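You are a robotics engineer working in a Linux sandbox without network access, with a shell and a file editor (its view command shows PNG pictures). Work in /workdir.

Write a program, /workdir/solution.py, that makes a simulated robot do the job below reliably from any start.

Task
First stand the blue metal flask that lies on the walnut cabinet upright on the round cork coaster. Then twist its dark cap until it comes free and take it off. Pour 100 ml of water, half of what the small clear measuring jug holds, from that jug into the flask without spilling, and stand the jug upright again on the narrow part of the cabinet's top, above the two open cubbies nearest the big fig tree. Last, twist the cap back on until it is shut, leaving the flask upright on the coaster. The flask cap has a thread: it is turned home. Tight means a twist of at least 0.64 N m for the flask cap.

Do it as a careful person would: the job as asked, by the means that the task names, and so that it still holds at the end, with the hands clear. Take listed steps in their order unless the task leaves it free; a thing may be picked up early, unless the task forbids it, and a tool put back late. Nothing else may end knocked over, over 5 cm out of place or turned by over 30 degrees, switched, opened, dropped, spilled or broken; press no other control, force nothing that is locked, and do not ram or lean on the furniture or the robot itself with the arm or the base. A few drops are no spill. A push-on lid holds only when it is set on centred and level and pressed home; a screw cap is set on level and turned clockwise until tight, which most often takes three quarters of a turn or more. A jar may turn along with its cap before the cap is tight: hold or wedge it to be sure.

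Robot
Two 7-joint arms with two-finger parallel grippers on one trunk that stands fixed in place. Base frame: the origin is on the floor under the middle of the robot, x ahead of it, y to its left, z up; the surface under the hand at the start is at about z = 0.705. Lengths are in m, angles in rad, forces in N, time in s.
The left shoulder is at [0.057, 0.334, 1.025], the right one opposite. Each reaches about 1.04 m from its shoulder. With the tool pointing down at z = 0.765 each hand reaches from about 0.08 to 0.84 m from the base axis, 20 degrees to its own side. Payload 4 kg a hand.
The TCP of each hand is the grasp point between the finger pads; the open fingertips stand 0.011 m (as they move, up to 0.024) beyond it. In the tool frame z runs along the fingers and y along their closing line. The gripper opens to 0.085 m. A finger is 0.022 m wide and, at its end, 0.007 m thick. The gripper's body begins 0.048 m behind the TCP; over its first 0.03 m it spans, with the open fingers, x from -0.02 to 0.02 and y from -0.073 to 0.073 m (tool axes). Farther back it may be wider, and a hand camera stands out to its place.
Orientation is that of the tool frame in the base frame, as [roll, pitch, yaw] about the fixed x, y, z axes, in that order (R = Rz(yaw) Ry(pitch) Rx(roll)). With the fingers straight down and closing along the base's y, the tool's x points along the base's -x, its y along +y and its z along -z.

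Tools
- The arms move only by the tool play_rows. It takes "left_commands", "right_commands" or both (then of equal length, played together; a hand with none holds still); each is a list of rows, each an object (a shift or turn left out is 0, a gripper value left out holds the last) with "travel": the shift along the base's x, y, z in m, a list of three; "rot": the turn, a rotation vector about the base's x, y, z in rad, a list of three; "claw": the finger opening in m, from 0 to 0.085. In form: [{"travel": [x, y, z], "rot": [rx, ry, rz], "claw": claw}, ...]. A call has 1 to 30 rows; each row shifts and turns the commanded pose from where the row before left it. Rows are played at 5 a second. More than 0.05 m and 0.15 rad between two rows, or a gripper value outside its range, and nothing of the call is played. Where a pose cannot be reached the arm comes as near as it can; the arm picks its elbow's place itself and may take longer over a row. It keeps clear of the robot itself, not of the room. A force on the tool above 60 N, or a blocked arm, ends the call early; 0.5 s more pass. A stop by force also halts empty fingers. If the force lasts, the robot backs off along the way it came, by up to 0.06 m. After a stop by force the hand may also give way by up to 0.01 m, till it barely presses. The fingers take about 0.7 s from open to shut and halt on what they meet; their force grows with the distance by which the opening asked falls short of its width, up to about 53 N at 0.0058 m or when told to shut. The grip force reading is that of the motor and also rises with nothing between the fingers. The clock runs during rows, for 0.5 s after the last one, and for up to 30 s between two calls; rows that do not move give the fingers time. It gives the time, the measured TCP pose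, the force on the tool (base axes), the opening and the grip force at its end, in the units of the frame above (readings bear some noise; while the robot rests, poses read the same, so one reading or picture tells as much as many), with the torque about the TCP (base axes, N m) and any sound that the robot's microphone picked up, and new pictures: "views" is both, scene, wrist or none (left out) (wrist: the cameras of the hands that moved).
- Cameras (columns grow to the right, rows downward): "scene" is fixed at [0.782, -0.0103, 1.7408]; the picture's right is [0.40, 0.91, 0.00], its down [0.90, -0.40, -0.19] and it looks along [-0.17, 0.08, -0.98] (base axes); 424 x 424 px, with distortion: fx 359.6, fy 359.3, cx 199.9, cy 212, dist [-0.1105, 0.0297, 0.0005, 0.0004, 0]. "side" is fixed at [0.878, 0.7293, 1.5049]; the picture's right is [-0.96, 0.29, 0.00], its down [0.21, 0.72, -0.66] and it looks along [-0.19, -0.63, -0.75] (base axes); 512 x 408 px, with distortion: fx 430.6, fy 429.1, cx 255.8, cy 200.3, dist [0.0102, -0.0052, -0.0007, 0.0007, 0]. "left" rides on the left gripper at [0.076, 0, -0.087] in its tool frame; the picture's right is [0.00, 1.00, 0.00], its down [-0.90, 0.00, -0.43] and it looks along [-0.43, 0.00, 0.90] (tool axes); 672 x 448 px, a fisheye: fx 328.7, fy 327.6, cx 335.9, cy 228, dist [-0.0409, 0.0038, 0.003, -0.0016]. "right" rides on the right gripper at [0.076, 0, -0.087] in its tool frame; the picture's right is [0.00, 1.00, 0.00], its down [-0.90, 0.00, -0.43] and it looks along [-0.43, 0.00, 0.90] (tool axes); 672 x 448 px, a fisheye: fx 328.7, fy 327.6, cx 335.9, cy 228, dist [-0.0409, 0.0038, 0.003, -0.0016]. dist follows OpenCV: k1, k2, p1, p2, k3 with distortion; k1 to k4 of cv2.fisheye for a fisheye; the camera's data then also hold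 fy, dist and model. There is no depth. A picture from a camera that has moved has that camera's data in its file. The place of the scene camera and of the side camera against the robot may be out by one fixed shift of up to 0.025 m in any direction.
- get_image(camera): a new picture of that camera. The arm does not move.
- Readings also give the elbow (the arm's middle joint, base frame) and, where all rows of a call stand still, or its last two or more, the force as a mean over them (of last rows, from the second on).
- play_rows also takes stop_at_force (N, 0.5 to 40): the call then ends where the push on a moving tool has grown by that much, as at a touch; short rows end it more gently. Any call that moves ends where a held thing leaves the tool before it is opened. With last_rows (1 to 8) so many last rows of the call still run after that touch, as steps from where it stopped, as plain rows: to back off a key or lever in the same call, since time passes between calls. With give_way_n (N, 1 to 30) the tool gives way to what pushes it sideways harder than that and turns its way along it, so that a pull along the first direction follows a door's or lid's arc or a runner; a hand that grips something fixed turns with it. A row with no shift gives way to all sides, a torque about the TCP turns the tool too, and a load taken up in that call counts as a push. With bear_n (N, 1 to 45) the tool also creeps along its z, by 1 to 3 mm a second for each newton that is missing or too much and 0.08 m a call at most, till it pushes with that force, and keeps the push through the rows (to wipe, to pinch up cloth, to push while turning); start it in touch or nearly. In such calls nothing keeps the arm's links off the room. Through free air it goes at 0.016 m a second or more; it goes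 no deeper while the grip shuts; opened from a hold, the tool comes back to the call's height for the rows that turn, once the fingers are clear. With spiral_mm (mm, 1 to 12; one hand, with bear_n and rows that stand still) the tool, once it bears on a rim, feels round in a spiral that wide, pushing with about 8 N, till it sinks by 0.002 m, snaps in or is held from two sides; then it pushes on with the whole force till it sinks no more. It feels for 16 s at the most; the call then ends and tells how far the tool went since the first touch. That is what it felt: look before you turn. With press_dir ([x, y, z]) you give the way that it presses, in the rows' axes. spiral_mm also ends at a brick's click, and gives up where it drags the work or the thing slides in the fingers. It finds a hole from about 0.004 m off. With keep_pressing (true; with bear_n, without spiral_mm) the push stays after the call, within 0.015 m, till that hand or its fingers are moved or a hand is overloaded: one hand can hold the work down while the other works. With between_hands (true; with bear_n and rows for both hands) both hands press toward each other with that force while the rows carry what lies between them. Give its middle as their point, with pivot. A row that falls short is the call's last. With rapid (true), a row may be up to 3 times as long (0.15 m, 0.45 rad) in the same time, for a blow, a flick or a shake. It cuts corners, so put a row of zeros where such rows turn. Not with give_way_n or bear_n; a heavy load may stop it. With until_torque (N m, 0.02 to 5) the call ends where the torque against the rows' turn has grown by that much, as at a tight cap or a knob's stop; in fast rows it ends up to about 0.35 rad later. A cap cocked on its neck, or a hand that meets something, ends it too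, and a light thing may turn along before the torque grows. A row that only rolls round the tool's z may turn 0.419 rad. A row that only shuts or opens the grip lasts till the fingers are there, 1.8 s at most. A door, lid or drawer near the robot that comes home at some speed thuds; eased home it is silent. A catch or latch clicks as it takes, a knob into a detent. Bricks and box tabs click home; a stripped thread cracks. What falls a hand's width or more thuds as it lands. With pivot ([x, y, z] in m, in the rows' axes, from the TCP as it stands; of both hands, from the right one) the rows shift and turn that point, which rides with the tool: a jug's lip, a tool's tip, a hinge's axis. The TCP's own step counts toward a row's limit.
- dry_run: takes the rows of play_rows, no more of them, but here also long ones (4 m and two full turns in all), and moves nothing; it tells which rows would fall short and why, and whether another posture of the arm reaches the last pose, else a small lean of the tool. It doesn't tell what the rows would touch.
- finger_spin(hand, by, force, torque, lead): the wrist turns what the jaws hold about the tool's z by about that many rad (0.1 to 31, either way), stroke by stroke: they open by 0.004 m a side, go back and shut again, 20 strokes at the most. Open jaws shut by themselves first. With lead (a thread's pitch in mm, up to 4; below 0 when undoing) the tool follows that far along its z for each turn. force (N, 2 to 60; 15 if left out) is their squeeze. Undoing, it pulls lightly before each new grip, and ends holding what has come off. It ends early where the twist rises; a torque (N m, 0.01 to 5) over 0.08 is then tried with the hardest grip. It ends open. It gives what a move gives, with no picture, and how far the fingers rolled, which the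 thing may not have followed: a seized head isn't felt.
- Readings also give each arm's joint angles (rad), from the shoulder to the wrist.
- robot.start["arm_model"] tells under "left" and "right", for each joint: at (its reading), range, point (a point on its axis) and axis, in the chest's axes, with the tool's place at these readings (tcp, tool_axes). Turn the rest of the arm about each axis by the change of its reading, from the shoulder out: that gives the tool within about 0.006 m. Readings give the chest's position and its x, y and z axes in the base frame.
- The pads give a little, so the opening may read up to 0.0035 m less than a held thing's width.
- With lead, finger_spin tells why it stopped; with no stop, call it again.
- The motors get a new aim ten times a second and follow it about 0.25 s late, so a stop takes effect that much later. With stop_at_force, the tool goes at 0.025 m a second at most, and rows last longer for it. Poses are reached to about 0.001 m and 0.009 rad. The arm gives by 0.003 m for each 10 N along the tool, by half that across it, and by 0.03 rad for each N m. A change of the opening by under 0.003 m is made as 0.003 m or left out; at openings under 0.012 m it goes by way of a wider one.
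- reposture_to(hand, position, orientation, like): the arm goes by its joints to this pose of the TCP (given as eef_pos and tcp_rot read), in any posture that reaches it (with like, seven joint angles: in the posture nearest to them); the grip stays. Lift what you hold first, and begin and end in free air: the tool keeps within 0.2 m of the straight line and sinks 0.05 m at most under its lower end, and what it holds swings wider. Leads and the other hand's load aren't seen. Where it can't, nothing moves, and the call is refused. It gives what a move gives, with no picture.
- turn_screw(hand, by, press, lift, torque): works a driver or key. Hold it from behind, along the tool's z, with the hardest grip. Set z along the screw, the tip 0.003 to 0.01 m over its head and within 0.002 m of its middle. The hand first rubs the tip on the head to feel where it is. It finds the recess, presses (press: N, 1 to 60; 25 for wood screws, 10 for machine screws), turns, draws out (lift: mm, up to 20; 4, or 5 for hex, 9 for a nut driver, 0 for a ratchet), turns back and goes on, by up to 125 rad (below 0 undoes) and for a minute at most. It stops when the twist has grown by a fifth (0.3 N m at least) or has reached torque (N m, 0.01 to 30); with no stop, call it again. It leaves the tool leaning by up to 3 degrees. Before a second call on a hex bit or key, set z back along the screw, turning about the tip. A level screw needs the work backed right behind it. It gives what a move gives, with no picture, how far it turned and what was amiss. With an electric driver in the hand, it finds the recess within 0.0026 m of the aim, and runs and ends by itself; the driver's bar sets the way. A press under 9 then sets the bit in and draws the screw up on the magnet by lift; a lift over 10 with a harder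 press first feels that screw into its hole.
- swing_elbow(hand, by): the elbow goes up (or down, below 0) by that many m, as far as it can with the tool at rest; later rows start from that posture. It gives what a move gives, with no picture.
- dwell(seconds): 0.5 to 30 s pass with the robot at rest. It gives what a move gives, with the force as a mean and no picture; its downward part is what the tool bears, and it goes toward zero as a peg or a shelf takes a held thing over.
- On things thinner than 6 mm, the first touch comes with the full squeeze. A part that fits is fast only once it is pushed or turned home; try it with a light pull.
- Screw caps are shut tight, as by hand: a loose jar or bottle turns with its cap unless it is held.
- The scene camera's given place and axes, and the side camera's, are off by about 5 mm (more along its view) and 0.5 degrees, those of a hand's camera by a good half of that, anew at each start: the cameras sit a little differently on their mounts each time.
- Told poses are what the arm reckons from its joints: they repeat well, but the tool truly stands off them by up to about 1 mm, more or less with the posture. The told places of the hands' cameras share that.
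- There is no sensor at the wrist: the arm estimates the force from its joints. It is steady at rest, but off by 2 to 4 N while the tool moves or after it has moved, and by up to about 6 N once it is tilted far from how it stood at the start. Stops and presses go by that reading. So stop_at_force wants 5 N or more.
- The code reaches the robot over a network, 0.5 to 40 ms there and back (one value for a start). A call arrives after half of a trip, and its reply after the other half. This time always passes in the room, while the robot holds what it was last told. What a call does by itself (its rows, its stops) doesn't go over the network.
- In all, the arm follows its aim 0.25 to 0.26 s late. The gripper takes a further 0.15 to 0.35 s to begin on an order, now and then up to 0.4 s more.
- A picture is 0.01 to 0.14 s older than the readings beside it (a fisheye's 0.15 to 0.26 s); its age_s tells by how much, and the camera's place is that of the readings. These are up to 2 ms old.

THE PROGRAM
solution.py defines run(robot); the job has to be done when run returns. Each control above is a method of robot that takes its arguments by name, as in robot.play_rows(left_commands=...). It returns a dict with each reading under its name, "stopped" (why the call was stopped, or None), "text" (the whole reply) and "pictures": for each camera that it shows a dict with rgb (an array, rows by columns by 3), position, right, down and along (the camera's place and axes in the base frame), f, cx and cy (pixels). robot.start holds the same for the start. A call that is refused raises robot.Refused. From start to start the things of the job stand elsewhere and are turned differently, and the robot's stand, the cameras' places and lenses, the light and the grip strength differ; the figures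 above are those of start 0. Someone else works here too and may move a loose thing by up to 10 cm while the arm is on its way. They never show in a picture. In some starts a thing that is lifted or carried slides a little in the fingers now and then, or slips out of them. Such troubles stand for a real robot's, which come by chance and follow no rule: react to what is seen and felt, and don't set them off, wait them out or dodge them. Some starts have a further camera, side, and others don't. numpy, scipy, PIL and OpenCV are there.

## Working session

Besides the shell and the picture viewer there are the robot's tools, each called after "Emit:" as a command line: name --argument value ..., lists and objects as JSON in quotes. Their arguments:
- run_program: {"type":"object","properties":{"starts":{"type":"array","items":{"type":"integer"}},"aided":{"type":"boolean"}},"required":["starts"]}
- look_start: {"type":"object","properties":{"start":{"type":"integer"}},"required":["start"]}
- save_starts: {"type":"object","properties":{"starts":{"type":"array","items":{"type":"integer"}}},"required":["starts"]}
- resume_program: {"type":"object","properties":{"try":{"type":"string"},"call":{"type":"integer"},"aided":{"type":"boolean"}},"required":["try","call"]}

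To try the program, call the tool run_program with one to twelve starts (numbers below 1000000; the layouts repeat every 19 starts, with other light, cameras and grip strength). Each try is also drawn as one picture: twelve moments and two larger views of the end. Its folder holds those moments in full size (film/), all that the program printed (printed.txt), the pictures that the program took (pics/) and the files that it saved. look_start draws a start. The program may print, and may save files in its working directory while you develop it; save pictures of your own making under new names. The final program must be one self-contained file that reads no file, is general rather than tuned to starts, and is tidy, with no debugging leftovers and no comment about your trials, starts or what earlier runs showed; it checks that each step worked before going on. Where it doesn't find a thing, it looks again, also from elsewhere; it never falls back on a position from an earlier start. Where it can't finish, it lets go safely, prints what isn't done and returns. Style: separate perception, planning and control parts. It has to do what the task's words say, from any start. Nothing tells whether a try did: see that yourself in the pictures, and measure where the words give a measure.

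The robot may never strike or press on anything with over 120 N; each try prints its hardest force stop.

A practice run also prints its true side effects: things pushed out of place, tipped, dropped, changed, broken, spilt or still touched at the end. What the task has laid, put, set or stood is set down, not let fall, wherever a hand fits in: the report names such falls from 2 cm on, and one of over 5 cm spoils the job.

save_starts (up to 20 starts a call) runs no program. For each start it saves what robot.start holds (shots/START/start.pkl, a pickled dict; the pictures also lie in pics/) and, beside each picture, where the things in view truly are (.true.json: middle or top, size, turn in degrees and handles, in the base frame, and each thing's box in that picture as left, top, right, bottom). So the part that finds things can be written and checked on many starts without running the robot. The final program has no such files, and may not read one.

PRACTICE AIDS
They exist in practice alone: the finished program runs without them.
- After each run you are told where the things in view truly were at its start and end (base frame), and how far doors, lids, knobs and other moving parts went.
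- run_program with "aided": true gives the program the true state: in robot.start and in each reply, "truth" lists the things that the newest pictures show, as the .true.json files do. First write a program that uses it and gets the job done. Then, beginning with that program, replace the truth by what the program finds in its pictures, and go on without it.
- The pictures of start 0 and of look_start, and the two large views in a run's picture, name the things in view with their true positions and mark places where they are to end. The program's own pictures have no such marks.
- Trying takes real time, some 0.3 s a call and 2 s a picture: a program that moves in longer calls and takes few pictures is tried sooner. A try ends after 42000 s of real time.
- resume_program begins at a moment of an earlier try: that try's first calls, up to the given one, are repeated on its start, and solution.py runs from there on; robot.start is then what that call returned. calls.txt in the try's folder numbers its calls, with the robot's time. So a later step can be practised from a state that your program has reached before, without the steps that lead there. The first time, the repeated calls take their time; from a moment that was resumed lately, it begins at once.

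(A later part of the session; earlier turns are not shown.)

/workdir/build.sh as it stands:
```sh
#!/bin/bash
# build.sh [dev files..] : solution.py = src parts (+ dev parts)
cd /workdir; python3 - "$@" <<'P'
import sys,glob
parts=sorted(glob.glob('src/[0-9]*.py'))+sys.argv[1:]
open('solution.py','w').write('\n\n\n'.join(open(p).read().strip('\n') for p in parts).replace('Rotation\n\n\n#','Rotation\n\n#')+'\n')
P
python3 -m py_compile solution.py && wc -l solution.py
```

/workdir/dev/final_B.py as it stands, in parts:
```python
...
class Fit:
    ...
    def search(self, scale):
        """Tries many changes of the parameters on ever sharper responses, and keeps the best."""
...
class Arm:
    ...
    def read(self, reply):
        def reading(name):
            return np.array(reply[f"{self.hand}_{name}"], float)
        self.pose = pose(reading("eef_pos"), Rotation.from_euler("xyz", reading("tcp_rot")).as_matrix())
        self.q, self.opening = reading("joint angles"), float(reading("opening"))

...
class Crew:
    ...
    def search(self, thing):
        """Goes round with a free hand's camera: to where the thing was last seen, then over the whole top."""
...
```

Emit:
run_program --starts '[1010,1012,1017,42,62,68,90,95,22,25,27,33]' --aided true

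```text
start 1010: the program ran to its end; ended at 639 s after 322 calls; force stops 0; side effects: none; picture: runs/028_start1010/film.png
truly, at the start (base frame, m): vacuum flask middle [0.763, 0.082, 0.738], turned 96.0 degrees; coaster middle [0.699, -0.226, 0.708], turned -157.0 degrees; measuring jug middle [0.901, -0.113, 0.777], turned 159.0 degrees; narrow walnut top top [0.81, 0.068, 0.705], turned -90.0 degrees; flask cap middle [0.664, 0.072, 0.738], turned 96.0 degrees
truly, at the end (base frame, m): vacuum flask middle [0.697, -0.228, 0.812], turned -135.0 degrees; coaster middle [0.7, -0.227, 0.708], turned -157.0 degrees; measuring jug middle [0.865, 0.057, 0.777], turned -78.0 degrees; narrow walnut top top [0.81, 0.068, 0.705], turned -90.0 degrees; flask cap middle [0.697, -0.228, 0.912], turned -41.0 degrees; dark cloth middle [0.804, -0.503, 0.721], its own corners [[0.783, -0.483, 0.706], [0.733, -0.54, 0.721], [0.861, -0.61, 0.706], [0.863, -0.463, 0.706]], 37% lying open; pothos in a red pot middle [0.762, -0.762, 0.884], turned -90.0 degrees
 real 3390 s

start 1012: the program ran to its end; ended at 525 s after 267 calls; force stops 0; side effects: none; picture: runs/028_start1012/film.png
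truly, at the start (base frame, m): vacuum flask middle [0.813, 0.182, 0.738], turned 96.0 degrees; coaster middle [0.864, 0.033, 0.708], turned 110.0 degrees; measuring jug middle [0.803, -0.155, 0.777], turned 75.0 degrees; narrow walnut top top [0.86, 0.168, 0.705], turned -90.0 degrees; flask cap middle [0.714, 0.172, 0.738], turned 96.0 degrees
truly, at the end (base frame, m): vacuum flask middle [0.864, 0.032, 0.812], turned -113.0 degrees; coaster middle [0.864, 0.032, 0.708], turned 111.0 degrees; measuring jug middle [0.801, 0.228, 0.777], turned 142.0 degrees; narrow walnut top top [0.86, 0.168, 0.705], turned -90.0 degrees; flask cap middle [0.864, 0.032, 0.912], turned -17.0 degrees; dark cloth middle [0.854, -0.403, 0.721], its own corners [[0.833, -0.383, 0.706], [0.783, -0.44, 0.721], [0.911, -0.51, 0.706], [0.913, -0.363, 0.706]], 37% lying open
Trouble: the cap slipped out of the left hand. real 2501 s

start 1017: the program ran to its end; ended at 666 s after 366 calls; force stops 0; side effects: none; picture: runs/028_start1017/film.png
truly, at the start (base frame, m): vacuum flask middle [0.813, 0.132, 0.738], turned 96.0 degrees; coaster middle [0.957, -0.002, 0.708], turned 113.0 degrees; measuring jug middle [0.892, -0.175, 0.777], turned 21.0 degrees; narrow walnut top top [0.86, 0.118, 0.705], turned -90.0 degrees; flask cap middle [0.714, 0.122, 0.738], turned 96.0 degrees
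truly, at the end (base frame, m): vacuum flask middle [0.954, 0.002, 0.812], turned -102.0 degrees; coaster middle [0.959, -0.002, 0.708], turned 113.0 degrees; measuring jug middle [0.816, 0.156, 0.777], turned -55.0 degrees; narrow walnut top top [0.86, 0.118, 0.705], turned -90.0 degrees; flask cap middle [0.954, 0.002, 0.912], turned -33.0 degrees; dark cloth middle [0.854, -0.453, 0.721], its own corners [[0.833, -0.433, 0.706], [0.783, -0.49, 0.721], [0.911, -0.56, 0.706], [0.913, -0.413, 0.706]], 37% lying open
 real 3284 s

start 42: the program ran to its end; ended at 684 s after 327 calls; force stops 0; side effects: none; picture: runs/028_start42/film.png
truly, at the start (base frame, m): vacuum flask middle [0.813, 0.132, 0.738], turned 96.0 degrees; coaster middle [0.798, -0.176, 0.708], turned -13.0 degrees; measuring jug middle [0.964, -0.107, 0.777], turned 176.0 degrees; narrow walnut top top [0.86, 0.118, 0.705], turned -90.0 degrees; flask cap middle [0.714, 0.122, 0.738], turned 96.0 degrees
truly, at the end (base frame, m): vacuum flask middle [0.794, -0.175, 0.812], turned -113.0 degrees; coaster middle [0.799, -0.175, 0.708], turned -13.0 degrees; measuring jug middle [0.814, 0.056, 0.777], turned -77.0 degrees; narrow walnut top top [0.86, 0.118, 0.705], turned -90.0 degrees; flask cap middle [0.794, -0.175, 0.912], turned -20.0 degrees; dark cloth middle [0.854, -0.453, 0.721], its own corners [[0.833, -0.433, 0.706], [0.783, -0.49, 0.721], [0.911, -0.56, 0.706], [0.913, -0.413, 0.706]], 37% lying open; pothos in a red pot middle [0.812, -0.712, 0.884], turned -90.0 degrees; plant saucer middle [0.825, -0.71, 0.714], turned -90.0 degrees
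 real 3537 s

start 62: the program ran to its end; ended at 473 s after 244 calls; force stops 0; side effects: none; picture: runs/028_start62/film.png
truly, at the start (base frame, m): vacuum flask middle [0.813, 0.182, 0.738], turned 96.0 degrees; coaster middle [0.864, 0.033, 0.708], turned 110.0 degrees; measuring jug middle [0.803, -0.155, 0.777], turned 75.0 degrees; narrow walnut top top [0.86, 0.168, 0.705], turned -90.0 degrees; flask cap middle [0.714, 0.172, 0.738], turned 96.0 degrees
truly, at the end (base frame, m): vacuum flask middle [0.861, 0.034, 0.812], turned -110.0 degrees; coaster middle [0.864, 0.032, 0.708], turned 111.0 degrees; measuring jug middle [0.8, 0.232, 0.777], turned 126.0 degrees; narrow walnut top top [0.86, 0.168, 0.705], turned -90.0 degrees; flask cap middle [0.861, 0.034, 0.912], turned -47.0 degrees; dark cloth middle [0.854, -0.403, 0.721], its own corners [[0.833, -0.383, 0.706], [0.783, -0.44, 0.721], [0.911, -0.51, 0.706], [0.913, -0.363, 0.706]], 37% lying open
 real 2606 s

start 68: the program ran to its end; ended at 516 s after 244 calls; force stops 0; side effects: none; picture: runs/028_start68/film.png
truly, at the start (base frame, m): vacuum flask middle [0.763, 0.182, 0.738], turned 96.0 degrees; coaster middle [0.838, 0.059, 0.708], turned -8.0 degrees; measuring jug middle [0.798, -0.085, 0.777], turned -172.0 degrees; flask cap middle [0.664, 0.172, 0.738], turned 96.0 degrees
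truly, at the end (base frame, m): vacuum flask middle [0.832, 0.059, 0.812], turned -96.0 degrees; coaster middle [0.839, 0.06, 0.708], turned -7.0 degrees; measuring jug middle [0.758, 0.205, 0.777], turned -95.0 degrees; narrow walnut top top [0.81, 0.168, 0.705], turned -90.0 degrees; flask cap middle [0.832, 0.059, 0.912], turned 43.0 degrees; dark cloth middle [0.804, -0.403, 0.721], its own corners [[0.783, -0.383, 0.706], [0.733, -0.44, 0.721], [0.861, -0.51, 0.706], [0.863, -0.363, 0.706]], 37% lying open
 real 3411 s

start 90: the program ran to its end; ended at 570 s after 260 calls; force stops 0; side effects: none; picture: runs/028_start90/film.png
truly, at the start (base frame, m): vacuum flask middle [0.813, 0.132, 0.738], turned 96.0 degrees; coaster middle [0.748, 0.0, 0.708], turned 1.0 degrees; measuring jug middle [0.891, -0.155, 0.777], turned -21.0 degrees; flask cap middle [0.714, 0.122, 0.738], turned 96.0 degrees
truly, at the end (base frame, m): vacuum flask middle [0.749, 0.0, 0.812], turned -109.0 degrees; coaster middle [0.75, 0.0, 0.708], turned 1.0 degrees; measuring jug middle [0.912, -0.046, 0.777], turned -84.0 degrees; narrow walnut top top [0.86, 0.118, 0.705], turned -90.0 degrees; flask cap middle [0.749, 0.0, 0.912], turned -138.0 degrees; dark cloth middle [0.854, -0.453, 0.721], its own corners [[0.833, -0.433, 0.706], [0.783, -0.49, 0.721], [0.911, -0.56, 0.706], [0.913, -0.413, 0.706]], 37% lying open
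Trouble: the left hand was stopped in row 16 (left hand): the held thing left the tool; the commanded pose is now the measured one. real 3328 s

start 95: the program ran to its end; ended at 547 s after 259 calls; force stops 0; side effects: none; picture: runs/028_start95/film.png
truly, at the start (base frame, m): vacuum flask middle [0.763, 0.182, 0.738], turned 96.0 degrees; coaster middle [0.683, 0.012, 0.708], turned -175.0 degrees; measuring jug middle [0.743, -0.153, 0.777], turned 179.0 degrees; narrow walnut top top [0.81, 0.168, 0.705], turned -90.0 degrees; flask cap middle [0.664, 0.172, 0.738], turned 96.0 degrees
truly, at the end (base frame, m): vacuum flask middle [0.677, 0.014, 0.812], turned -106.0 degrees; coaster middle [0.689, 0.009, 0.708], turned -176.0 degrees; measuring jug middle [0.867, 0.056, 0.777], turned -62.0 degrees; narrow walnut top top [0.81, 0.168, 0.705], turned -90.0 degrees; flask cap middle [0.677, 0.014, 0.912], turned -79.0 degrees; dark cloth middle [0.804, -0.403, 0.721], its own corners [[0.783, -0.383, 0.706], [0.733, -0.44, 0.721], [0.861, -0.51, 0.706], [0.863, -0.363, 0.706]], 37% lying open
 real 3427 s

start 22: the program ran to its end; ended at 736 s after 373 calls; force stops 0; side effects: none; picture: runs/028_start22/film.png
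truly, at the start (base frame, m): vacuum flask middle [0.763, 0.082, 0.738], turned 96.0 degrees; coaster middle [0.699, -0.226, 0.708], turned -157.0 degrees; measuring jug middle [0.901, -0.113, 0.777], turned 159.0 degrees; narrow walnut top top [0.81, 0.068, 0.705], turned -90.0 degrees; flask cap middle [0.664, 0.072, 0.738], turned 96.0 degrees
truly, at the end (base frame, m): vacuum flask middle [0.697, -0.225, 0.812], turned -132.0 degrees; coaster middle [0.7, -0.227, 0.708], turned -157.0 degrees; measuring jug middle [0.764, 0.006, 0.777], turned -78.0 degrees; narrow walnut top top [0.81, 0.068, 0.705], turned -90.0 degrees; flask cap middle [0.697, -0.225, 0.912], turned -65.0 degrees; dark cloth middle [0.804, -0.503, 0.721], its own corners [[0.783, -0.483, 0.706], [0.733, -0.54, 0.721], [0.861, -0.61, 0.706], [0.863, -0.463, 0.706]], 37% lying open; pothos in a red pot middle [0.762, -0.762, 0.884], turned -90.0 degrees
Trouble: the left hand was stopped in row 22 (left hand): the held thing left the tool; the commanded pose is now the measured one. real 3500 s

start 25: the program ran to its end; ended at 710 s after 390 calls; force stops 0; side effects: none; picture: runs/028_start25/film.png
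truly, at the start (base frame, m): vacuum flask middle [0.863, 0.132, 0.738], turned 96.0 degrees; coaster middle [0.971, -0.07, 0.708], turned -99.0 degrees; measuring jug middle [0.813, -0.185, 0.777], turned -89.0 degrees; narrow walnut top top [0.91, 0.118, 0.705], turned -90.0 degrees; flask cap middle [0.764, 0.122, 0.738], turned 96.0 degrees
truly, at the end (base frame, m): vacuum flask middle [0.966, -0.067, 0.812], turned -108.0 degrees; coaster middle [0.972, -0.067, 0.708], turned -98.0 degrees; measuring jug middle [0.911, 0.205, 0.777], turned -95.0 degrees; narrow walnut top top [0.91, 0.118, 0.705], turned -90.0 degrees; flask cap middle [0.966, -0.067, 0.912], turned -91.0 degrees; dark cloth middle [0.904, -0.453, 0.721], its own corners [[0.883, -0.433, 0.706], [0.833, -0.49, 0.721], [0.961, -0.56, 0.706], [0.963, -0.413, 0.706]], 37% lying open
 real 3489 s

start 27: the program ran to its end; ended at 616 s after 283 calls; force stops 0; side effects: none; picture: runs/028_start27/film.png
truly, at the start (base frame, m): vacuum flask middle [0.763, 0.182, 0.738], turned 96.0 degrees; coaster middle [0.742, -0.064, 0.708], turned 118.0 degrees; measuring jug middle [0.928, -0.123, 0.777], turned 52.0 degrees; narrow walnut top top [0.81, 0.168, 0.705], turned -90.0 degrees; flask cap middle [0.664, 0.172, 0.738], turned 96.0 degrees
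truly, at the end (base frame, m): vacuum flask middle [0.744, -0.065, 0.812], turned -116.0 degrees; coaster middle [0.744, -0.065, 0.708], turned 118.0 degrees; measuring jug middle [0.864, 0.152, 0.777], turned -88.0 degrees; narrow walnut top top [0.81, 0.168, 0.705], turned -90.0 degrees; flask cap middle [0.744, -0.065, 0.912], turned -150.0 degrees; dark cloth middle [0.804, -0.403, 0.721], its own corners [[0.783, -0.383, 0.706], [0.733, -0.44, 0.721], [0.861, -0.51, 0.706], [0.863, -0.363, 0.706]], 37% lying open
Trouble: the left hand was stopped in row 7 (left hand): the held thing left the tool; the commanded pose is now the measured one. real 3485 s

start 33: the program ran to its end; ended at 514 s after 245 calls; force stops 0; side effects: none; picture: runs/028_start33/film.png
truly, at the start (base frame, m): vacuum flask middle [0.813, 0.132, 0.738], turned 96.0 degrees; coaster middle [0.748, 0.0, 0.708], turned 2.0 degrees; measuring jug middle [0.891, -0.155, 0.777], turned -21.0 degrees; narrow walnut top top [0.86, 0.119, 0.705], turned -90.0 degrees; flask cap middle [0.714, 0.123, 0.738], turned 96.0 degrees
truly, at the end (base frame, m): vacuum flask middle [0.745, 0.001, 0.812], turned -113.0 degrees; coaster middle [0.749, 0.001, 0.708], turned 2.0 degrees; measuring jug middle [0.915, -0.045, 0.777], turned -70.0 degrees; narrow walnut top top [0.86, 0.119, 0.705], turned -90.0 degrees; flask cap middle [0.745, 0.001, 0.912], turned 15.0 degrees; dark cloth middle [0.854, -0.453, 0.721], its own corners [[0.834, -0.433, 0.706], [0.783, -0.49, 0.721], [0.911, -0.56, 0.706], [0.913, -0.413, 0.706]], 37% lying open
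 real 3067 s
```

```bash
cd /workdir; ./build.sh; cp solution.py dev/final_B.py; for s in 1010 1012 1017 42 62 68 90 95 22 25 27 33; do echo "== $s: $(grep gauge runs/028_start$s/log.txt | awk '{printf "%s ", substr($4,1,5)}')"; grep -h "Trouble\|Not done\|stiff" runs/028_start$s/log.txt | cut -c1-120; done
```

```text
2504 solution.py
== 1010: 196.1 197.9 96.91 95.68 
== 1012: 198.9 199.0 96.00 96.99 
Trouble: the cap slipped out of the left hand.
== 1017: 198.9 200.9 100.5 99.54 
== 42: 197.6 199.4 93.41 91.99 
== 62: 199.3 198.3 97.97 99.16 
== 68: 198.8 199.8 94.96 92.58 
== 90: 194.8 197.9 96.48 96.59 
Trouble: the left hand was stopped in row 16 (left hand): the held thing left the tool; the commanded pose is now the me
== 95: 199.4 201.2 100.8 100.4 
== 22: 197.8 198.6 89.73 88.32 
Trouble: the left hand was stopped in row 22 (left hand): the held thing left the tool; the commanded pose is now the me
== 25: 199.3 198.1 95.26 96.82 
== 27: 197.6 198.6 90.31 90.25 
Trouble: the left hand was stopped in row 7 (left hand): the held thing left the tool; the commanded pose is now the mea
== 33: 198.1 198.5 94.65 95.42 
```

```bash
cd /workdir; grep -n "STEP\|coaster\[" runs/028_start95/log.txt | cut -c1-330 | sed 's/q\[[^]]*\]//' | head -60
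```

```text
4:  #1 t5.8 play r n8 [0.6779, -0.1602, 0.9676] o0.0851 F[-2.1, 1.5, -1.0] M[-0.19, -0.28, -0.02]  | lag[1, 0, 0] flask[0.763, 0.182, 0.738] y96 t90 coaster[0.683, 0.012, 0.708] y-175 t0 jug[0.743, -0.153, 0.777] y179 t0 cap[0.664, 0.172, 0.738] y96 t90 cloth[0.804, -0.403, 0.721] y0 t0
15:STEP measure_fill worker None t18
26:STEP share_out worker None t32
46:STEP stand_flask worker right t104
73:STEP open_flask worker right t154
100:  #97 t225.8 play l n13 [0.6817, 0.0147, 0.9162] o0.0660 F[-3.5, 4.2, -1.1] M[0.09, -0.27, -0.33]  | lag[-1, 1, 1] HELD cap d[-2, 0, 0] dt0 | flask[0.68, 0.014, 0.813] y-99 t0 coaster[0.684, 0.012, 0.708] y-175 t0 cap[0.68, 0.014, 0.914] y72 t0
104:  #101 t234.7 play l n13 [0.6814, 0.0148, 0.9177] o0.0660 F[-1.3, 3.2, -1.3] M[0.24, -0.17, -0.3]  | lag[-1, 1, 1] HELD cap d[-3, 0, 0] dt0 | flask[0.679, 0.014, 0.813] y-99 t0 coaster[0.684, 0.011, 0.708] y-175 t0 cap[0.679, 0.014, 0.915] y162 t0
107:  #104 t240.6 play l n1 [0.6814, 0.0139, 0.9188] o0.0660 F[-1.5, 0.0, 3.1] M[0.28, 0.11, -0.06]  | lag[-1, 0, 2] flask[0.68, 0.014, 0.813] y-99 t1 coaster[0.685, 0.011, 0.708] y-175 t0 cap[0.681, 0.014, 0.915] y162 t1
115:  #112 t257.2 play l n5 [0.6827, 0.0142, 0.9237] o0.0660 F[-0.3, 1.9, -10.9] M[0.31, -0.33, -0.23]  | lag[0, 0, -3] HELD cap d[-3, 1, 1] dt0 | flask[0.681, 0.013, 0.816] y-99 t0 coaster[0.686, 0.011, 0.708] y-175 t0 cap[0.681, 0.013, 0.92] y-17 t0
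124:  #121 t274.4 play l n12 [0.6825, 0.0145, 0.9634] o0.0660 F[-0.9, 0.4, -0.2] M[-0.06, -0.04, 0.05]  | lag[0, 0, 0] HELD cap d[-1, 1, 3] dt0 | flask[0.679, 0.015, 0.813] y-99 t1 coaster[0.687, 0.011, 0.708] y-175 t0 cap[0.682, 0.014, 0.959] y-16 t0
128:  #126 t285.3 play l n23 [0.7597, 0.317, 0.7709] o0.0657 F[-2.8, 0.9, -1.2] M[-0.08, -0.38, 0.06]  | lag[1, 0, 0] HELD cap d[-1, 1, -2] dt0 | coaster[0.687, 0.01, 0.708] y-175 t0 cap[0.758, 0.317, 0.767] y29 t1
130:  #129 t288.6 play l n3 [0.7603, 0.3163, 0.7652] o0.0657 F[-2.5, 0.3, 0.2] M[-0.08, -0.23, 0.02]  | lag[1, 0, 0] HELD cap d[0, 0, -1] dt0 | coaster[0.688, 0.01, 0.708] y-175 t0 cap[0.759, 0.317, 0.761] y29 t1
131:  #130 t291.9 play l n14 [0.7603, 0.3162, 0.7302] o0.0657 F[-3.9, 0.1, 2.3] M[-0.08, -0.3, 0.05]  | lag[1, 0, 2] HELD cap d[0, 1, -1] dt0 | coaster[0.688, 0.01, 0.708] y-176 t0 cap[0.759, 0.316, 0.726] y29 t1
143:STEP pour worker right t306
181:STEP shut_flask worker right t402
198:  #210 t446.6 play l n25 [0.731, 0.0985, 0.9656] o0.0653 F[-1.8, 0.3, 0.4] M[0.13, -0.05, 0.02]  | lag[0, -1, 0] HELD cap d[1, 1, -1] dt0 | coaster[0.689, 0.01, 0.708] y-176 t0 cap[0.731, 0.097, 0.963] y-72 t0
211:  #223 t476.4 play l n12 [0.6782, 0.0151, 0.9181] o0.0851 F[-1.3, 1.4, -1.3] M[-0.38, -0.51, -0.23]  | lag[0, 0, 1] coaster[0.688, 0.01, 0.708] y-176 t0
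215:  #227 t486.7 play l n12 [0.679, 0.0153, 0.918] o0.0851 F[-1.2, -0.1, -1.5] M[0.01, -0.4, 0.0]  | lag[1, 0, 1] coaster[0.689, 0.01, 0.708] y-176 t0
221:  #233 t503.1 play l n20 [0.6783, 0.0157, 0.9172] o0.0653 F[-0.7, 0.6, 0.7] M[0.21, -0.21, 0.14]  | lag[0, 1, 4] oM[-0.31, -0.27, -0.45] HELD cap d[0, 1, 3] dt0 | coaster[0.688, 0.01, 0.708] y-176 t0 cap[0.678, 0.014, 0.913] y18 t0
222:  #234 t504.2 play l n1 [0.6781, 0.0152, 0.9172] o0.0851 F[-1.0, 0.7, 0.8] M[0.07, -0.08, 0.12]  | lag[0, 0, 4] coaster[0.689, 0.01, 0.708] y-176 t0 cap[0.679, 0.015, 0.913] y18 t0
227:  #239 t518.1 play l n12 [0.6784, 0.0158, 0.9178] o0.0851 F[-1.6, 0.1, -0.5] M[-0.15, -0.27, 0.11]  | lag[0, 1, 4] coaster[0.689, 0.009, 0.708] y-176 t0 cap[0.679, 0.014, 0.912] y-68 t0
243:STEP None worker right t539
```

```bash
cd /workdir; for s in 22 27 42 68 95 1017; do echo "== $s"; awk '/STEP pour/{f=1} /STEP shut/{f=0} f' runs/028_start$s/log.txt | grep -n "track jug\|dwel\|n30\|HELD jug" | sed 's/q\[[^]]*\]//; s/F\[[^]]*\] M\[[^]]*\]//' | cut -c1-190 | sed -n 1,14p; done
```

```text
== 22
16:  #243 t483.0 play r n5 [0.5176, -0.5141, 0.8225] o0.0095   | lag[0, 0, 0] HELD jug d[1, 0, 2] dt0 dy0 | jug[0.595, -0.49, 0.808] y-156 t0
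17:  look64 track jug right ok 0.50 n121 lean 0.2 slide [2, -1, 5] a1.1 ERR [1, -1, 1] dt0.2 dy0 (7.0s)
20:  #250 t497.7 play r n28 [0.7275, -0.4639, 0.9001] o0.0095   | lag[1, 1, 0] HELD jug d[-4, 1, -2] dt0 dy1 | jug[0.721, -0.384, 0.882] y-79 t1
21:  look66 track jug right ok 0.55 n279 lean 1.1 slide [-3, 0, 0] a1.7 ERR [1, -1, 1] dt0.1 dy0 (8.1s)
22:  #254 t506.3 play r n19 [0.7127, -0.3737, 1.0386] o0.0095   | lag[1, -1, 0] HELD jug d[0, 1, -1] dt0 dy0 | jug[0.716, -0.341, 0.963] y-80 t55
24:  look68 track jug right ok 0.67 n176 lean 55.0 slide [0, 0, 0] a0.1 ERR [0, 0, 0] dt-0.0 dy-0 (18.7s)
25:  #258 t510.8 play r n2 [0.7128, -0.3734, 1.039] o0.0095   | lag[1, -1, 0] HELD jug d[0, 0, 0] dt0 dy0 | jug[0.717, -0.34, 0.963] y-80 t55
26:  #259 t515.8 play r n22 [0.707, -0.3344, 1.0772] o0.0095   | lag[2, -1, 0] HELD jug d[0, 0, -1] dt0 dy0 | flask[0.697, -0.224, 0.812] y-120 t0 jug[0.715, -0.326, 0.995] y-81 t73
27:  #260 t516.8 play r n2 [0.7047, -0.3336, 1.0782] o0.0095   | lag[-1, 0, 1] HELD jug d[1, 0, 0] dt0 dy0 | jug[0.713, -0.325, 0.996] y-80 t73
28:  #261 t519.8 dwel r n0 [0.705, -0.3335, 1.0773] o0.0095   | HELD jug d[0, 0, 0] dt0 dy0 | jug[0.713, -0.325, 0.995] y-80 t73
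29:  #262 t524.9 play r n23 [0.7276, -0.4642, 0.9032] o0.0095   | lag[0, 0, 0] HELD jug d[-1, 1, 0] dt0 dy0 | jug[0.723, -0.384, 0.885] y-80 t1
30:  look69 track jug right ok 0.58 n276 lean 0.3 slide [0, 0, 0] a0.3 ERR [0, -1, 1] dt-0.7 dy-0 (8.9s)
32:  #267 t540.8 play r n30 [0.7626, -0.1553, 1.075] o0.0095   | lag[0, 2, 0] HELD jug d[-2, 1, 0] dt0 dy0 | jug[0.755, -0.075, 1.056] y-78 t0
33:  #268 t542.3 play r n5 [0.7717, -0.0757, 1.075] o0.0095   | lag[0, 2, 0] HELD jug d[-3, 0, 1] dt0 dy0 | jug[0.763, 0.005, 1.055] y-77 t0
== 27
2:  #162 t370.2 play r n30 [0.6111, -0.4137, 0.841] o0.0851   | lag[-1, 0, 1]
9:  #170 t381.2 play r n5 [0.6919, -0.37, 0.8215] o0.0096   | lag[0, 1, -1] HELD jug d[1, 0, 2] dt0 dy2 | jug[0.663, -0.294, 0.807] y-61 t0
10:  look64 track jug right ok 0.37 n119 lean 0.1 slide [1, 0, 6] a0.2 ERR [1, 1, 4] dt0.1 dy-2 (6.9s)
13:  #177 t392.7 play r n15 [0.8179, -0.2937, 0.8998] o0.0099   | lag[0, 1, -1] HELD jug d[-1, 0, -4] dt0 dy2 | jug[0.797, -0.216, 0.885] y-67 t1
14:  look66 track jug right ok 0.53 n278 lean 0.1 slide [1, 0, -1] a2.4 ERR [1, -1, -1] dt-0.9 dy-0 (7.2s)
15:  #181 t400.9 play r n20 [0.787, -0.2118, 1.036] o0.0099   | lag[0, 1, 0] HELD jug d[-1, 0, 1] dt0 dy0 | jug[0.786, -0.176, 0.962] y-70 t55
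17:  look68 track jug right ok 0.66 n176 lean 55.1 slide [0, 0, 1] a0.5 ERR [0, 0, 1] dt0.1 dy1 (14.9s)
18:  #185 t405.3 play r n2 [0.7856, -0.2107, 1.0358] o0.0099   | lag[-1, 1, -1] HELD jug d[0, 1, 0] dt0 dy0 | jug[0.785, -0.175, 0.962] y-70 t55
19:  #186 t410.3 play r n22 [0.7726, -0.1732, 1.0754] o0.0099   | lag[0, 2, -1] HELD jug d[0, 1, 0] dt0 dy-1 | jug[0.78, -0.16, 0.995] y-71 t73
20:  #187 t411.2 play r n2 [0.7716, -0.1765, 1.0766] o0.0099   | lag[-1, -1, 1] HELD jug d[0, 1, -1] dt0 dy0 | jug[0.779, -0.164, 0.996] y-70 t74
21:  #188 t414.2 dwel r n0 [0.7716, -0.1762, 1.0766] o0.0099   | HELD jug d[0, 1, -1] dt0 dy0 | jug[0.779, -0.164, 0.996] y-70 t73
22:  #189 t419.3 play r n23 [0.818, -0.2983, 0.9007] o0.0099   | lag[0, -1, 0] HELD jug d[0, 0, 0] dt0 dy0 | jug[0.801, -0.219, 0.885] y-70 t1
23:  look69 track jug right ok 0.54 n276 lean 1.0 slide [1, 0, -1] a0.5 ERR [0, -1, 0] dt0.0 dy0 (8.2s)
25:  #194 t434.5 play r n30 [0.8477, 0.0085, 1.071] o0.0099   | lag[-1, -2, -1] HELD jug d[-5, 1, 3] dt1 dy0 | jug[0.851, 0.089, 1.05] y-84 t2
== 42
13:  #165 t352.6 play r n5 [0.5712, -0.4756, 0.8218] o0.0095   | lag[0, 0, 0] HELD jug d[1, 0, 2] dt0 dy1 | jug[0.645, -0.443, 0.807] y-149 t1
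14:  look53 track jug right ok 0.48 n296 lean 0.4 slide [1, 0, 4] a1.4 ERR [0, -1, -1] dt0.4 dy-0 (7.1s)
17:  #172 t365.6 play r n24 [0.8367, -0.4129, 0.9007] o0.0095   | lag[0, -2, 0] HELD jug d[0, 1, 0] dt0 dy0 | jug[0.829, -0.333, 0.885] y-77 t1
18:  look55 track jug right ok 0.57 n275 lean 0.4 slide [0, 0, 0] a0.2 ERR [0, -1, 0] dt-0.6 dy-0 (7.2s)
19:  #176 t373.6 play r n19 [0.8171, -0.3231, 1.0369] o0.0095   | lag[0, -1, 0] HELD jug d[0, 1, 0] dt0 dy0 | jug[0.819, -0.288, 0.963] y-77 t55
21:  look57 track jug right ok 0.63 n172 lean 54.9 slide [0, 1, 1] a0.6 ERR [0, 1, 0] dt-0.1 dy-0 (17.6s)
22:  #180 t378.1 play r n2 [0.8165, -0.3224, 1.0362] o0.0095   | lag[0, -1, 0] HELD jug d[0, -1, 0] dt0 dy0 | jug[0.819, -0.288, 0.962] y-77 t55
23:  #181 t383.1 play r n22 [0.8084, -0.2844, 1.0761] o0.0095   | lag[1, -1, 1] HELD jug d[0, 0, 0] dt0 dy0 | jug[0.816, -0.274, 0.996] y-76 t73
24:  #182 t384.0 play r n2 [0.8073, -0.283, 1.0753] o0.0095   | lag[0, 0, 0] HELD jug d[0, 0, -1] dt0 dy0 | jug[0.815, -0.273, 0.995] y-78 t73
25:  #183 t387.1 dwel r n0 [0.8074, -0.2832, 1.0753] o0.0095   | HELD jug d[0, 0, -1] dt0 dy0 |
26:  #184 t392.2 play r n23 [0.8351, -0.4097, 0.9015] o0.0095   | lag[-1, 0, 0] HELD jug d[0, -1, -1] dt0 dy0 | jug[0.827, -0.33, 0.886] y-78 t1
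27:  look58 track jug right ok 0.61 n267 lean 0.6 slide [1, -1, -2] a0.7 ERR [0, -1, 0] dt-0.4 dy0 (9.3s)
29:  #189 t407.4 play r n30 [0.8243, -0.0895, 1.0725] o0.0095   | lag[-1, 0, 1] HELD jug d[1, 0, 1] dt0 dy0 | jug[0.816, -0.01, 1.058] y-77 t0
30:  #190 t408.8 play r n4 [0.8233, -0.0252, 1.0727] o0.0095   | lag[0, 1, 1] HELD jug d[0, 0, 0] dt0 dy0 | jug[0.814, 0.055, 1.058] y-76 t0
== 68
7:  #138 t300.9 play r n5 [0.6861, -0.2963, 0.821] o0.0097   | lag[0, 1, 0] HELD jug d[0, 0, 1] dt0 dy0 | jug[0.747, -0.243, 0.807] y-133 t0
8:  look49 track jug right ok 0.56 n292 lean 0.4 slide [1, 0, 1] a0.4 ERR [1, 0, 0] dt0.4 dy-1 (6.6s)
11:  #145 t313.1 play r n21 [0.8867, -0.1771, 0.899] o0.0097   | lag[0, 0, 0] HELD jug d[-4, 0, -1] dt0 dy2 | jug[0.872, -0.097, 0.882] y-73 t1
12:  look51 track jug right ok 0.54 n265 lean 1.1 slide [-4, 0, 1] a2.0 ERR [1, 0, 0] dt0.1 dy-1 (6.8s)
13:  #149 t321.9 play r n20 [0.8617, -0.089, 1.0381] o0.0097   | lag[-1, -1, 0] HELD jug d[0, 0, 0] dt0 dy0 | jug[0.861, -0.055, 0.962] y-75 t55
15:  look53 track jug right ok 0.65 n164 lean 55.0 slide [0, 0, 1] a0.4 ERR [0, 0, 0] dt-0.0 dy0 (16.7s)
16:  #153 t326.5 play r n2 [0.8619, -0.0888, 1.0384] o0.0097   | lag[0, -1, 0] HELD jug d[0, -1, -1] dt0 dy0 |
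17:  #154 t331.5 play r n22 [0.8508, -0.0512, 1.0764] o0.0097   | lag[-1, -1, -1] HELD jug d[0, 0, 0] dt0 dy1 | jug[0.857, -0.041, 0.994] y-75 t73
18:  #155 t333.1 play r n2 [0.8517, -0.049, 1.0766] o0.0097   | lag[0, 1, 0] HELD jug d[1, -1, -1] dt0 dy0 | jug[0.857, -0.039, 0.994] y-74 t73
19:  #156 t336.1 dwel r n0 [0.8518, -0.049, 1.0769] o0.0097   | HELD jug d[1, 0, -1] dt0 dy0 | jug[0.857, -0.039, 0.995] y-74 t73
20:  #157 t341.4 play r n23 [0.8851, -0.1771, 0.9019] o0.0097   | lag[0, 1, -1] HELD jug d[-5, 0, 0] dt0 dy0 | jug[0.872, -0.097, 0.88] y-75 t1
21:  look54 track jug right ok 0.54 n260 lean 1.2 slide [-4, 0, 1] a1.3 ERR [0, 0, 1] dt0.2 dy0 (8.4s)
23:  #162 t354.9 play r n30 [0.7346, 0.1035, 0.9024] o0.0097   | lag[1, 2, 1] HELD jug d[-1, 0, -1] dt0 dy0 | jug[0.747, 0.184, 0.881] y-94 t1
24:  #163 t355.9 play r n2 [0.7427, 0.1254, 0.9017] o0.0097   | lag[0, 2, 0] HELD jug d[-1, 0, -1] dt0 dy0 | jug[0.756, 0.205, 0.881] y-94 t1
== 95
7:  #149 t317.7 play r n5 [0.6834, -0.2979, 0.8222] o0.0096   | lag[-1, 0, 0] HELD jug d[0, 0, 3] dt0 dy2 | jug[0.745, -0.245, 0.807] y-131 t0
8:  look49 track jug right ok 0.53 n210 lean 0.4 slide [0, -1, 6] a1.6 ERR [-1, 0, 1] dt0.4 dy-1 (7.5s)
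11:  #156 t329.8 play r n24 [0.7896, -0.2021, 0.9019] o0.0099   | lag[0, 0, 0] HELD jug d[1, 1, -1] dt0 dy0 | jug[0.759, -0.127, 0.886] y-60 t1
12:  look51 track jug right ok 0.42 n282 lean 0.3 slide [1, 0, 2] a1.5 ERR [-1, -1, 1] dt0.3 dy0 (8.3s)
13:  #160 t337.9 play r n19 [0.7416, -0.1226, 1.038] o0.0099   | lag[0, 0, 0] HELD jug d[-3, 2, 0] dt0 dy-1 | jug[0.738, -0.09, 0.962] y-62 t55
15:  look53 track jug right ok 0.57 n176 lean 55.0 slide [-4, 1, -1] a0.8 ERR [-1, -1, 1] dt0.0 dy1 (13.6s)
16:  #164 t342.5 play r n2 [0.7417, -0.1181, 1.0389] o0.0099   | lag[0, 0, -1] HELD jug d[1, 1, 0] dt0 dy0 | jug[0.737, -0.086, 0.963] y-60 t55
17:  #165 t347.4 play r n22 [0.722, -0.0833, 1.077] o0.0096   | lag[0, 0, 0] HELD jug d[1, 1, -1] dt0 dy-1 | jug[0.729, -0.073, 0.996] y-61 t73
18:  #166 t350.4 dwel r n0 [0.7221, -0.0834, 1.0771] o0.0096   | HELD jug d[1, 1, 0] dt0 dy-1 | jug[0.73, -0.073, 0.996] y-61 t73
19:  #167 t355.5 play r n23 [0.7899, -0.1995, 0.9057] o0.0096   | lag[1, 1, 0] HELD jug d[1, 0, -1] dt0 dy0 | jug[0.76, -0.124, 0.887] y-60 t1
20:  look54 track jug right ok 0.45 n273 lean 0.5 slide [0, -1, 1] a0.5 ERR [-1, 0, 1] dt-0.5 dy0 (8.4s)
21:  #171 t366.6 play r n14 [0.8934, -0.0223, 0.9057] o0.0099   | lag[1, 1, 0] HELD jug d[2, 1, -2] dt0 dy0 | jug[0.866, 0.054, 0.888] y-62 t1
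22:  look55 track jug right ok 0.44 n271 lean 0.5 slide [-1, 0, -2] a1.0 ERR [-3, -1, 1] dt-0.5 dy-1 (8.6s)
23:  #175 t371.9 play r n8 [0.8955, -0.0214, 0.8331] o0.0099   | lag[1, 1, 0] HELD jug d[2, 0, -1] dt0 dy0 | jug[0.867, 0.055, 0.815] y-62 t0
== 1017
7:  #205 t378.5 play r n5 [0.744, -0.4157, 0.8205] o0.0096   | lag[0, 0, -1] HELD jug d[-1, 2, 1] dt0 dy0 | jug[0.716, -0.342, 0.806] y-64 t0
8:  look49 track jug right ok 0.48 n301 lean 1.2 slide [1, 0, 4] a2.1 ERR [1, -2, 1] dt1.2 dy1 (7.0s)
11:  #212 t390.1 play r n21 [0.9353, -0.2374, 0.8992] o0.0096   | lag[0, 1, 0] HELD jug d[0, 1, -1] dt1 dy0 | jug[0.947, -0.158, 0.886] y-93 t2
12:  look51 track jug right ok 0.58 n292 lean 0.5 slide [0, 0, -1] a0.6 ERR [0, -2, 0] dt-0.5 dy0 (7.0s)
13:  #216 t398.2 play r n19 [0.9399, -0.1474, 1.0363] o0.0096   | lag[0, 1, 0] HELD jug d[1, 1, -1] dt0 dy0 | jug[0.949, -0.112, 0.964] y-92 t55
15:  look53 track jug right ok 0.63 n212 lean 54.7 slide [0, 0, -1] a0.9 ERR [0, -2, 0] dt-0.3 dy-1 (13.3s)
16:  #220 t402.7 play r n2 [0.9408, -0.1485, 1.0363] o0.0096   | lag[0, 1, 0] HELD jug d[0, 1, 0] dt0 dy0 | jug[0.95, -0.113, 0.964] y-92 t55
17:  #221 t407.6 play r n22 [0.9435, -0.1098, 1.0757] o0.0096   | lag[1, 0, 0] HELD jug d[0, 2, 1] dt0 dy1 | jug[0.952, -0.099, 0.996] y-91 t73
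18:  #222 t410.6 dwel r n0 [0.9436, -0.1101, 1.0757] o0.0096   | HELD jug d[0, 1, 0] dt0 dy1 |
19:  #223 t415.7 play r n23 [0.9383, -0.24, 0.8971] o0.0096   | lag[1, -1, -1] HELD jug d[1, 2, 0] dt0 dy0 | jug[0.949, -0.161, 0.885] y-92 t0
20:  look54 track jug right ok 0.60 n289 lean 0.7 slide [0, 0, 1] a0.7 ERR [0, -2, 1] dt0.7 dy-0 (11.2s)
21:  #227 t427.2 play r n30 [0.8437, 0.0659, 0.8971] o0.0096   | lag[-1, 0, -1] HELD jug d[0, 2, -1] dt0 dy0 | jug[0.807, 0.136, 0.884] y-57 t1
22:  #228 t428.3 play r n2 [0.8553, 0.0863, 0.8968] o0.0096   | lag[-1, 0, -1] HELD jug d[0, 2, -1] dt0 dy0 | jug[0.817, 0.156, 0.884] y-55 t1
23:  look55 track jug right ok 0.51 n195 lean 0.3 slide [0, 0, 0] a0.2 ERR [0, -1, 1] dt-0.7 dy-1 (11.7s)
```

```bash
cd /workdir; grep -h "locate coaster" runs/028_start*/log.txt | grep -v scene | awk '{print $4,$5,$6,$7,$8,$(NF-4),$(NF-3),$(NF-2),$(NF-1)}' | head -70
```

```text
right NONE 0.20 n58 (0.7s) right NONE 0.20 n58
left ok 0.80 n72 d0.47 [-1, 0, 0] a0
right ok 0.77 n72 d0.50 [1, 1, 0] a0
left ok 0.74 n45 d0.32 [0, 0, 0] a0
right ok 0.80 n72 d0.44 [-1, -1, 0] a0
left ok 0.80 n72 d0.38 [1, 0, 0] a0
right ok 0.61 n72 d0.50 [1, 1, 0] a0
left ok 0.71 n45 d0.31 [1, 1, 0] a0
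right ok 0.51 n50 d0.46 [0, 1, 0] a0
left ok 0.73 n45 d0.38 [0, 1, 0] a0
left ok 0.73 n49 d0.39 [-1, 1, 0] a0
right ok 0.82 n72 d0.46 [-2, 2, 0] a0
left ok 0.80 n72 d0.43 [-1, 4, 0] a0
right ok 0.74 n72 d0.49 [-3, -1, 0] a0
left ok 0.69 n45 d0.31 [-1, 0, 0] a0
right NONE 0.17 n56 (0.2s) right NONE 0.17 n56
left ok 0.80 n72 d0.46 [-2, 2, 0] a0
right ok 0.78 n72 d0.50 [1, 1, 0] a0
left ok 0.76 n45 d0.31 [-1, 1, 0] a0
right ok 0.69 n49 d0.47 [-2, -1, 0] a0
right ok 0.72 n45 d0.39 [-2, -1, 0] a0
left ok 0.74 n49 d0.45 [0, 3, 0] a0
right ok 0.78 n72 d0.47 [0, 1, 0] a0
left ok 0.79 n72 d0.45 [0, 1, 0] a0
left ok 0.76 n72 d0.51 [2, -1, 0] a0
right ok 0.76 n45 d0.31 [0, 0, 0] a0
right ok 0.62 n48 d0.38 [0, 1, 0] a0
left ok 0.79 n72 d0.41 [1, -1, 0] a0
right ok 0.77 n72 d0.50 [-1, 0, 0] a0
left ok 0.72 n46 d0.31 [0, -1, 0] a0
right ok 0.66 n41 d0.48 [-2, 0, 0] a0
right ok 0.69 n46 d0.38 [-2, 0, 0] a0
left NONE 0.14 n72 (0.2s) left NONE 0.14 n72
right NONE 0.13 n66 (0.2s) right NONE 0.13 n66
left ok 0.79 n72 d0.36 [-1, 1, 0] a0
right ok 0.79 n72 d0.50 [0, -2, 0] a0
left ok 0.73 n44 d0.31 [0, 0, 0] a0
right ok 0.64 n47 d0.36 [0, 1, 0] a0
left ok 0.78 n72 d0.46 [0, 1, 0] a0
right ok 0.80 n72 d0.50 [-1, 4, 0] a0
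left ok 0.70 n45 d0.31 [0, 0, 0] a0
right ok 0.78 n72 d0.44 [-1, 1, 0] a0
left ok 0.71 n55 d0.41 [-3, 2, 0] a0
right ok 0.61 n72 d0.49 [0, 1, 0] a0
left ok 0.70 n45 d0.31 [0, 0, 0] a0
right ok 0.78 n72 d0.43 [0, 2, 0] a0
left ok 0.81 n72 d0.39 [-1, 1, 0] a0
right ok 0.79 n72 d0.61 [2, 1, 0] a0
left ok 0.74 n45 d0.32 [-1, 0, 0] a0
right NONE 0.15 n61 (0.2s) right NONE 0.15 n61
left ok 0.75 n54 d0.35 [1, -1, 0] a0
right ok 0.78 n72 d0.51 [1, 1, 0] a0
left ok 0.70 n45 d0.33 [2, -1, 0] a0
right ok 0.65 n49 d0.48 [-1, 0, 0] a0
right ok 0.72 n47 d0.38 [-1, 1, 0] a0
left ok 0.65 n42 d0.36 [-2, 1, 0] a0
right ok 0.77 n72 d0.39 [-2, -3, 0] a0
left ok 0.73 n48 d0.36 [0, 1, 0] a0
right ok 0.72 n72 d0.50 [0, -3, 0] a0
left ok 0.72 n44 d0.33 [0, 1, 0] a0
```

```bash
cd /workdir; for d in runs/024_start* runs/028_start*; do python3 - $d <<'P'
import sys,re
L=open(sys.argv[1]+'/log.txt').read().splitlines()
i=[k for k,l in enumerate(L) if re.match(r'  #\d+ t\S+ dwel',l)]
g=[float(l.split()[3]) for l in L if ' gauge ' in l and l.split()[3]!='None']
for k in i:
    print(sys.argv[1][5:],[ (l.split()[4],re.search(r'lag\[[^]]*\]',l).group()) for l in L[k-3:k] if ' play ' in l],'fill %.1f left %.1f poured %.1f'%(sum(g[:2])/2,sum(g[-2:])/2,sum(g[:2])/2-sum(g[-2:])/2))
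P
done
```

```text
024_start42 [('n3', 'lag[1, 0, 0]'), ('n22', 'lag[1, 0, 0]')] fill 198.3 left 99.6 poured 98.7
024_start62 [('n2', 'lag[-1, 0, 0]'), ('n22', 'lag[0, 1, 0]')] fill 198.4 left 99.7 poured 98.7
024_start68 [('n2', 'lag[-1, -1, 0]'), ('n22', 'lag[-1, 0, 0]')] fill 199.6 left 99.1 poured 100.5
024_start82 [('n3', 'lag[0, 0, -1]'), ('n22', 'lag[0, 0, 1]')] fill 197.7 left 97.5 poured 100.2
024_start83 [('n2', 'lag[0, 0, -1]'), ('n22', 'lag[-1, 1, -1]')] fill 198.6 left 95.0 poured 103.5
024_start84 [('n2', 'lag[0, 0, -1]'), ('n22', 'lag[-1, 0, 0]')] fill 196.9 left 94.8 poured 102.0
024_start85 [('n2', 'lag[0, -1, 0]'), ('n22', 'lag[0, 0, 0]')] fill 197.5 left 101.3 poured 96.2
024_start86 [('n2', 'lag[0, -2, -1]'), ('n22', 'lag[0, -1, 0]')] fill 198.2 left 100.7 poured 97.4
024_start88 [('n3', 'lag[-1, 0, 0]'), ('n22', 'lag[-1, -1, 0]')] fill 198.5 left 96.1 poured 102.5
024_start90 [('n3', 'lag[0, 1, 0]'), ('n22', 'lag[0, 1, -1]')] fill 198.3 left 99.4 poured 98.8
024_start92 [('n2', 'lag[-1, -1, 0]'), ('n22', 'lag[1, -1, 0]')] fill 198.0 left 96.6 poured 101.4
024_start95 [('n2', 'lag[0, 0, 0]'), ('n22', 'lag[1, 0, 0]')] fill 200.0 left 97.8 poured 102.3
028_start1010 [('n2', 'lag[0, 0, 0]'), ('n22', 'lag[1, 1, 0]')] fill 197.0 left 96.3 poured 100.8
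028_start1012 [('n2', 'lag[0, 1, 0]'), ('n22', 'lag[1, 0, 0]')] fill 199.0 left 96.5 poured 102.5
028_start1017 [('n2', 'lag[0, 1, 0]'), ('n22', 'lag[1, 0, 0]')] fill 200.0 left 100.0 poured 99.9
028_start22 [('n2', 'lag[1, -1, 0]'), ('n22', 'lag[2, -1, 0]'), ('n2', 'lag[-1, 0, 1]')] fill 198.2 left 89.0 poured 109.2
028_start25 [('n2', 'lag[0, 0, 0]'), ('n22', 'lag[1, 0, -1]')] fill 198.7 left 96.0 poured 102.7
028_start27 [('n2', 'lag[-1, 1, -1]'), ('n22', 'lag[0, 2, -1]'), ('n2', 'lag[-1, -1, 1]')] fill 198.2 left 90.3 poured 107.9
028_start33 [('n2', 'lag[0, 0, -1]'), ('n22', 'lag[0, 0, -1]')] fill 198.3 left 95.0 poured 103.3
028_start42 [('n2', 'lag[0, -1, 0]'), ('n22', 'lag[1, -1, 1]'), ('n2', 'lag[0, 0, 0]')] fill 198.5 left 92.7 poured 105.8
028_start62 [('n3', 'lag[-1, 0, 0]'), ('n22', 'lag[0, 1, 1]')] fill 198.9 left 98.6 poured 100.3
028_start68 [('n2', 'lag[0, -1, 0]'), ('n22', 'lag[-1, -1, -1]'), ('n2', 'lag[0, 1, 0]')] fill 199.3 left 93.8 poured 105.6
028_start90 [('n2', 'lag[-1, -1, -1]'), ('n22', 'lag[0, -1, -1]')] fill 196.4 left 96.5 poured 99.9
028_start95 [('n2', 'lag[0, 0, -1]'), ('n22', 'lag[0, 0, 0]')] fill 200.3 left 100.7 poured 99.7
```

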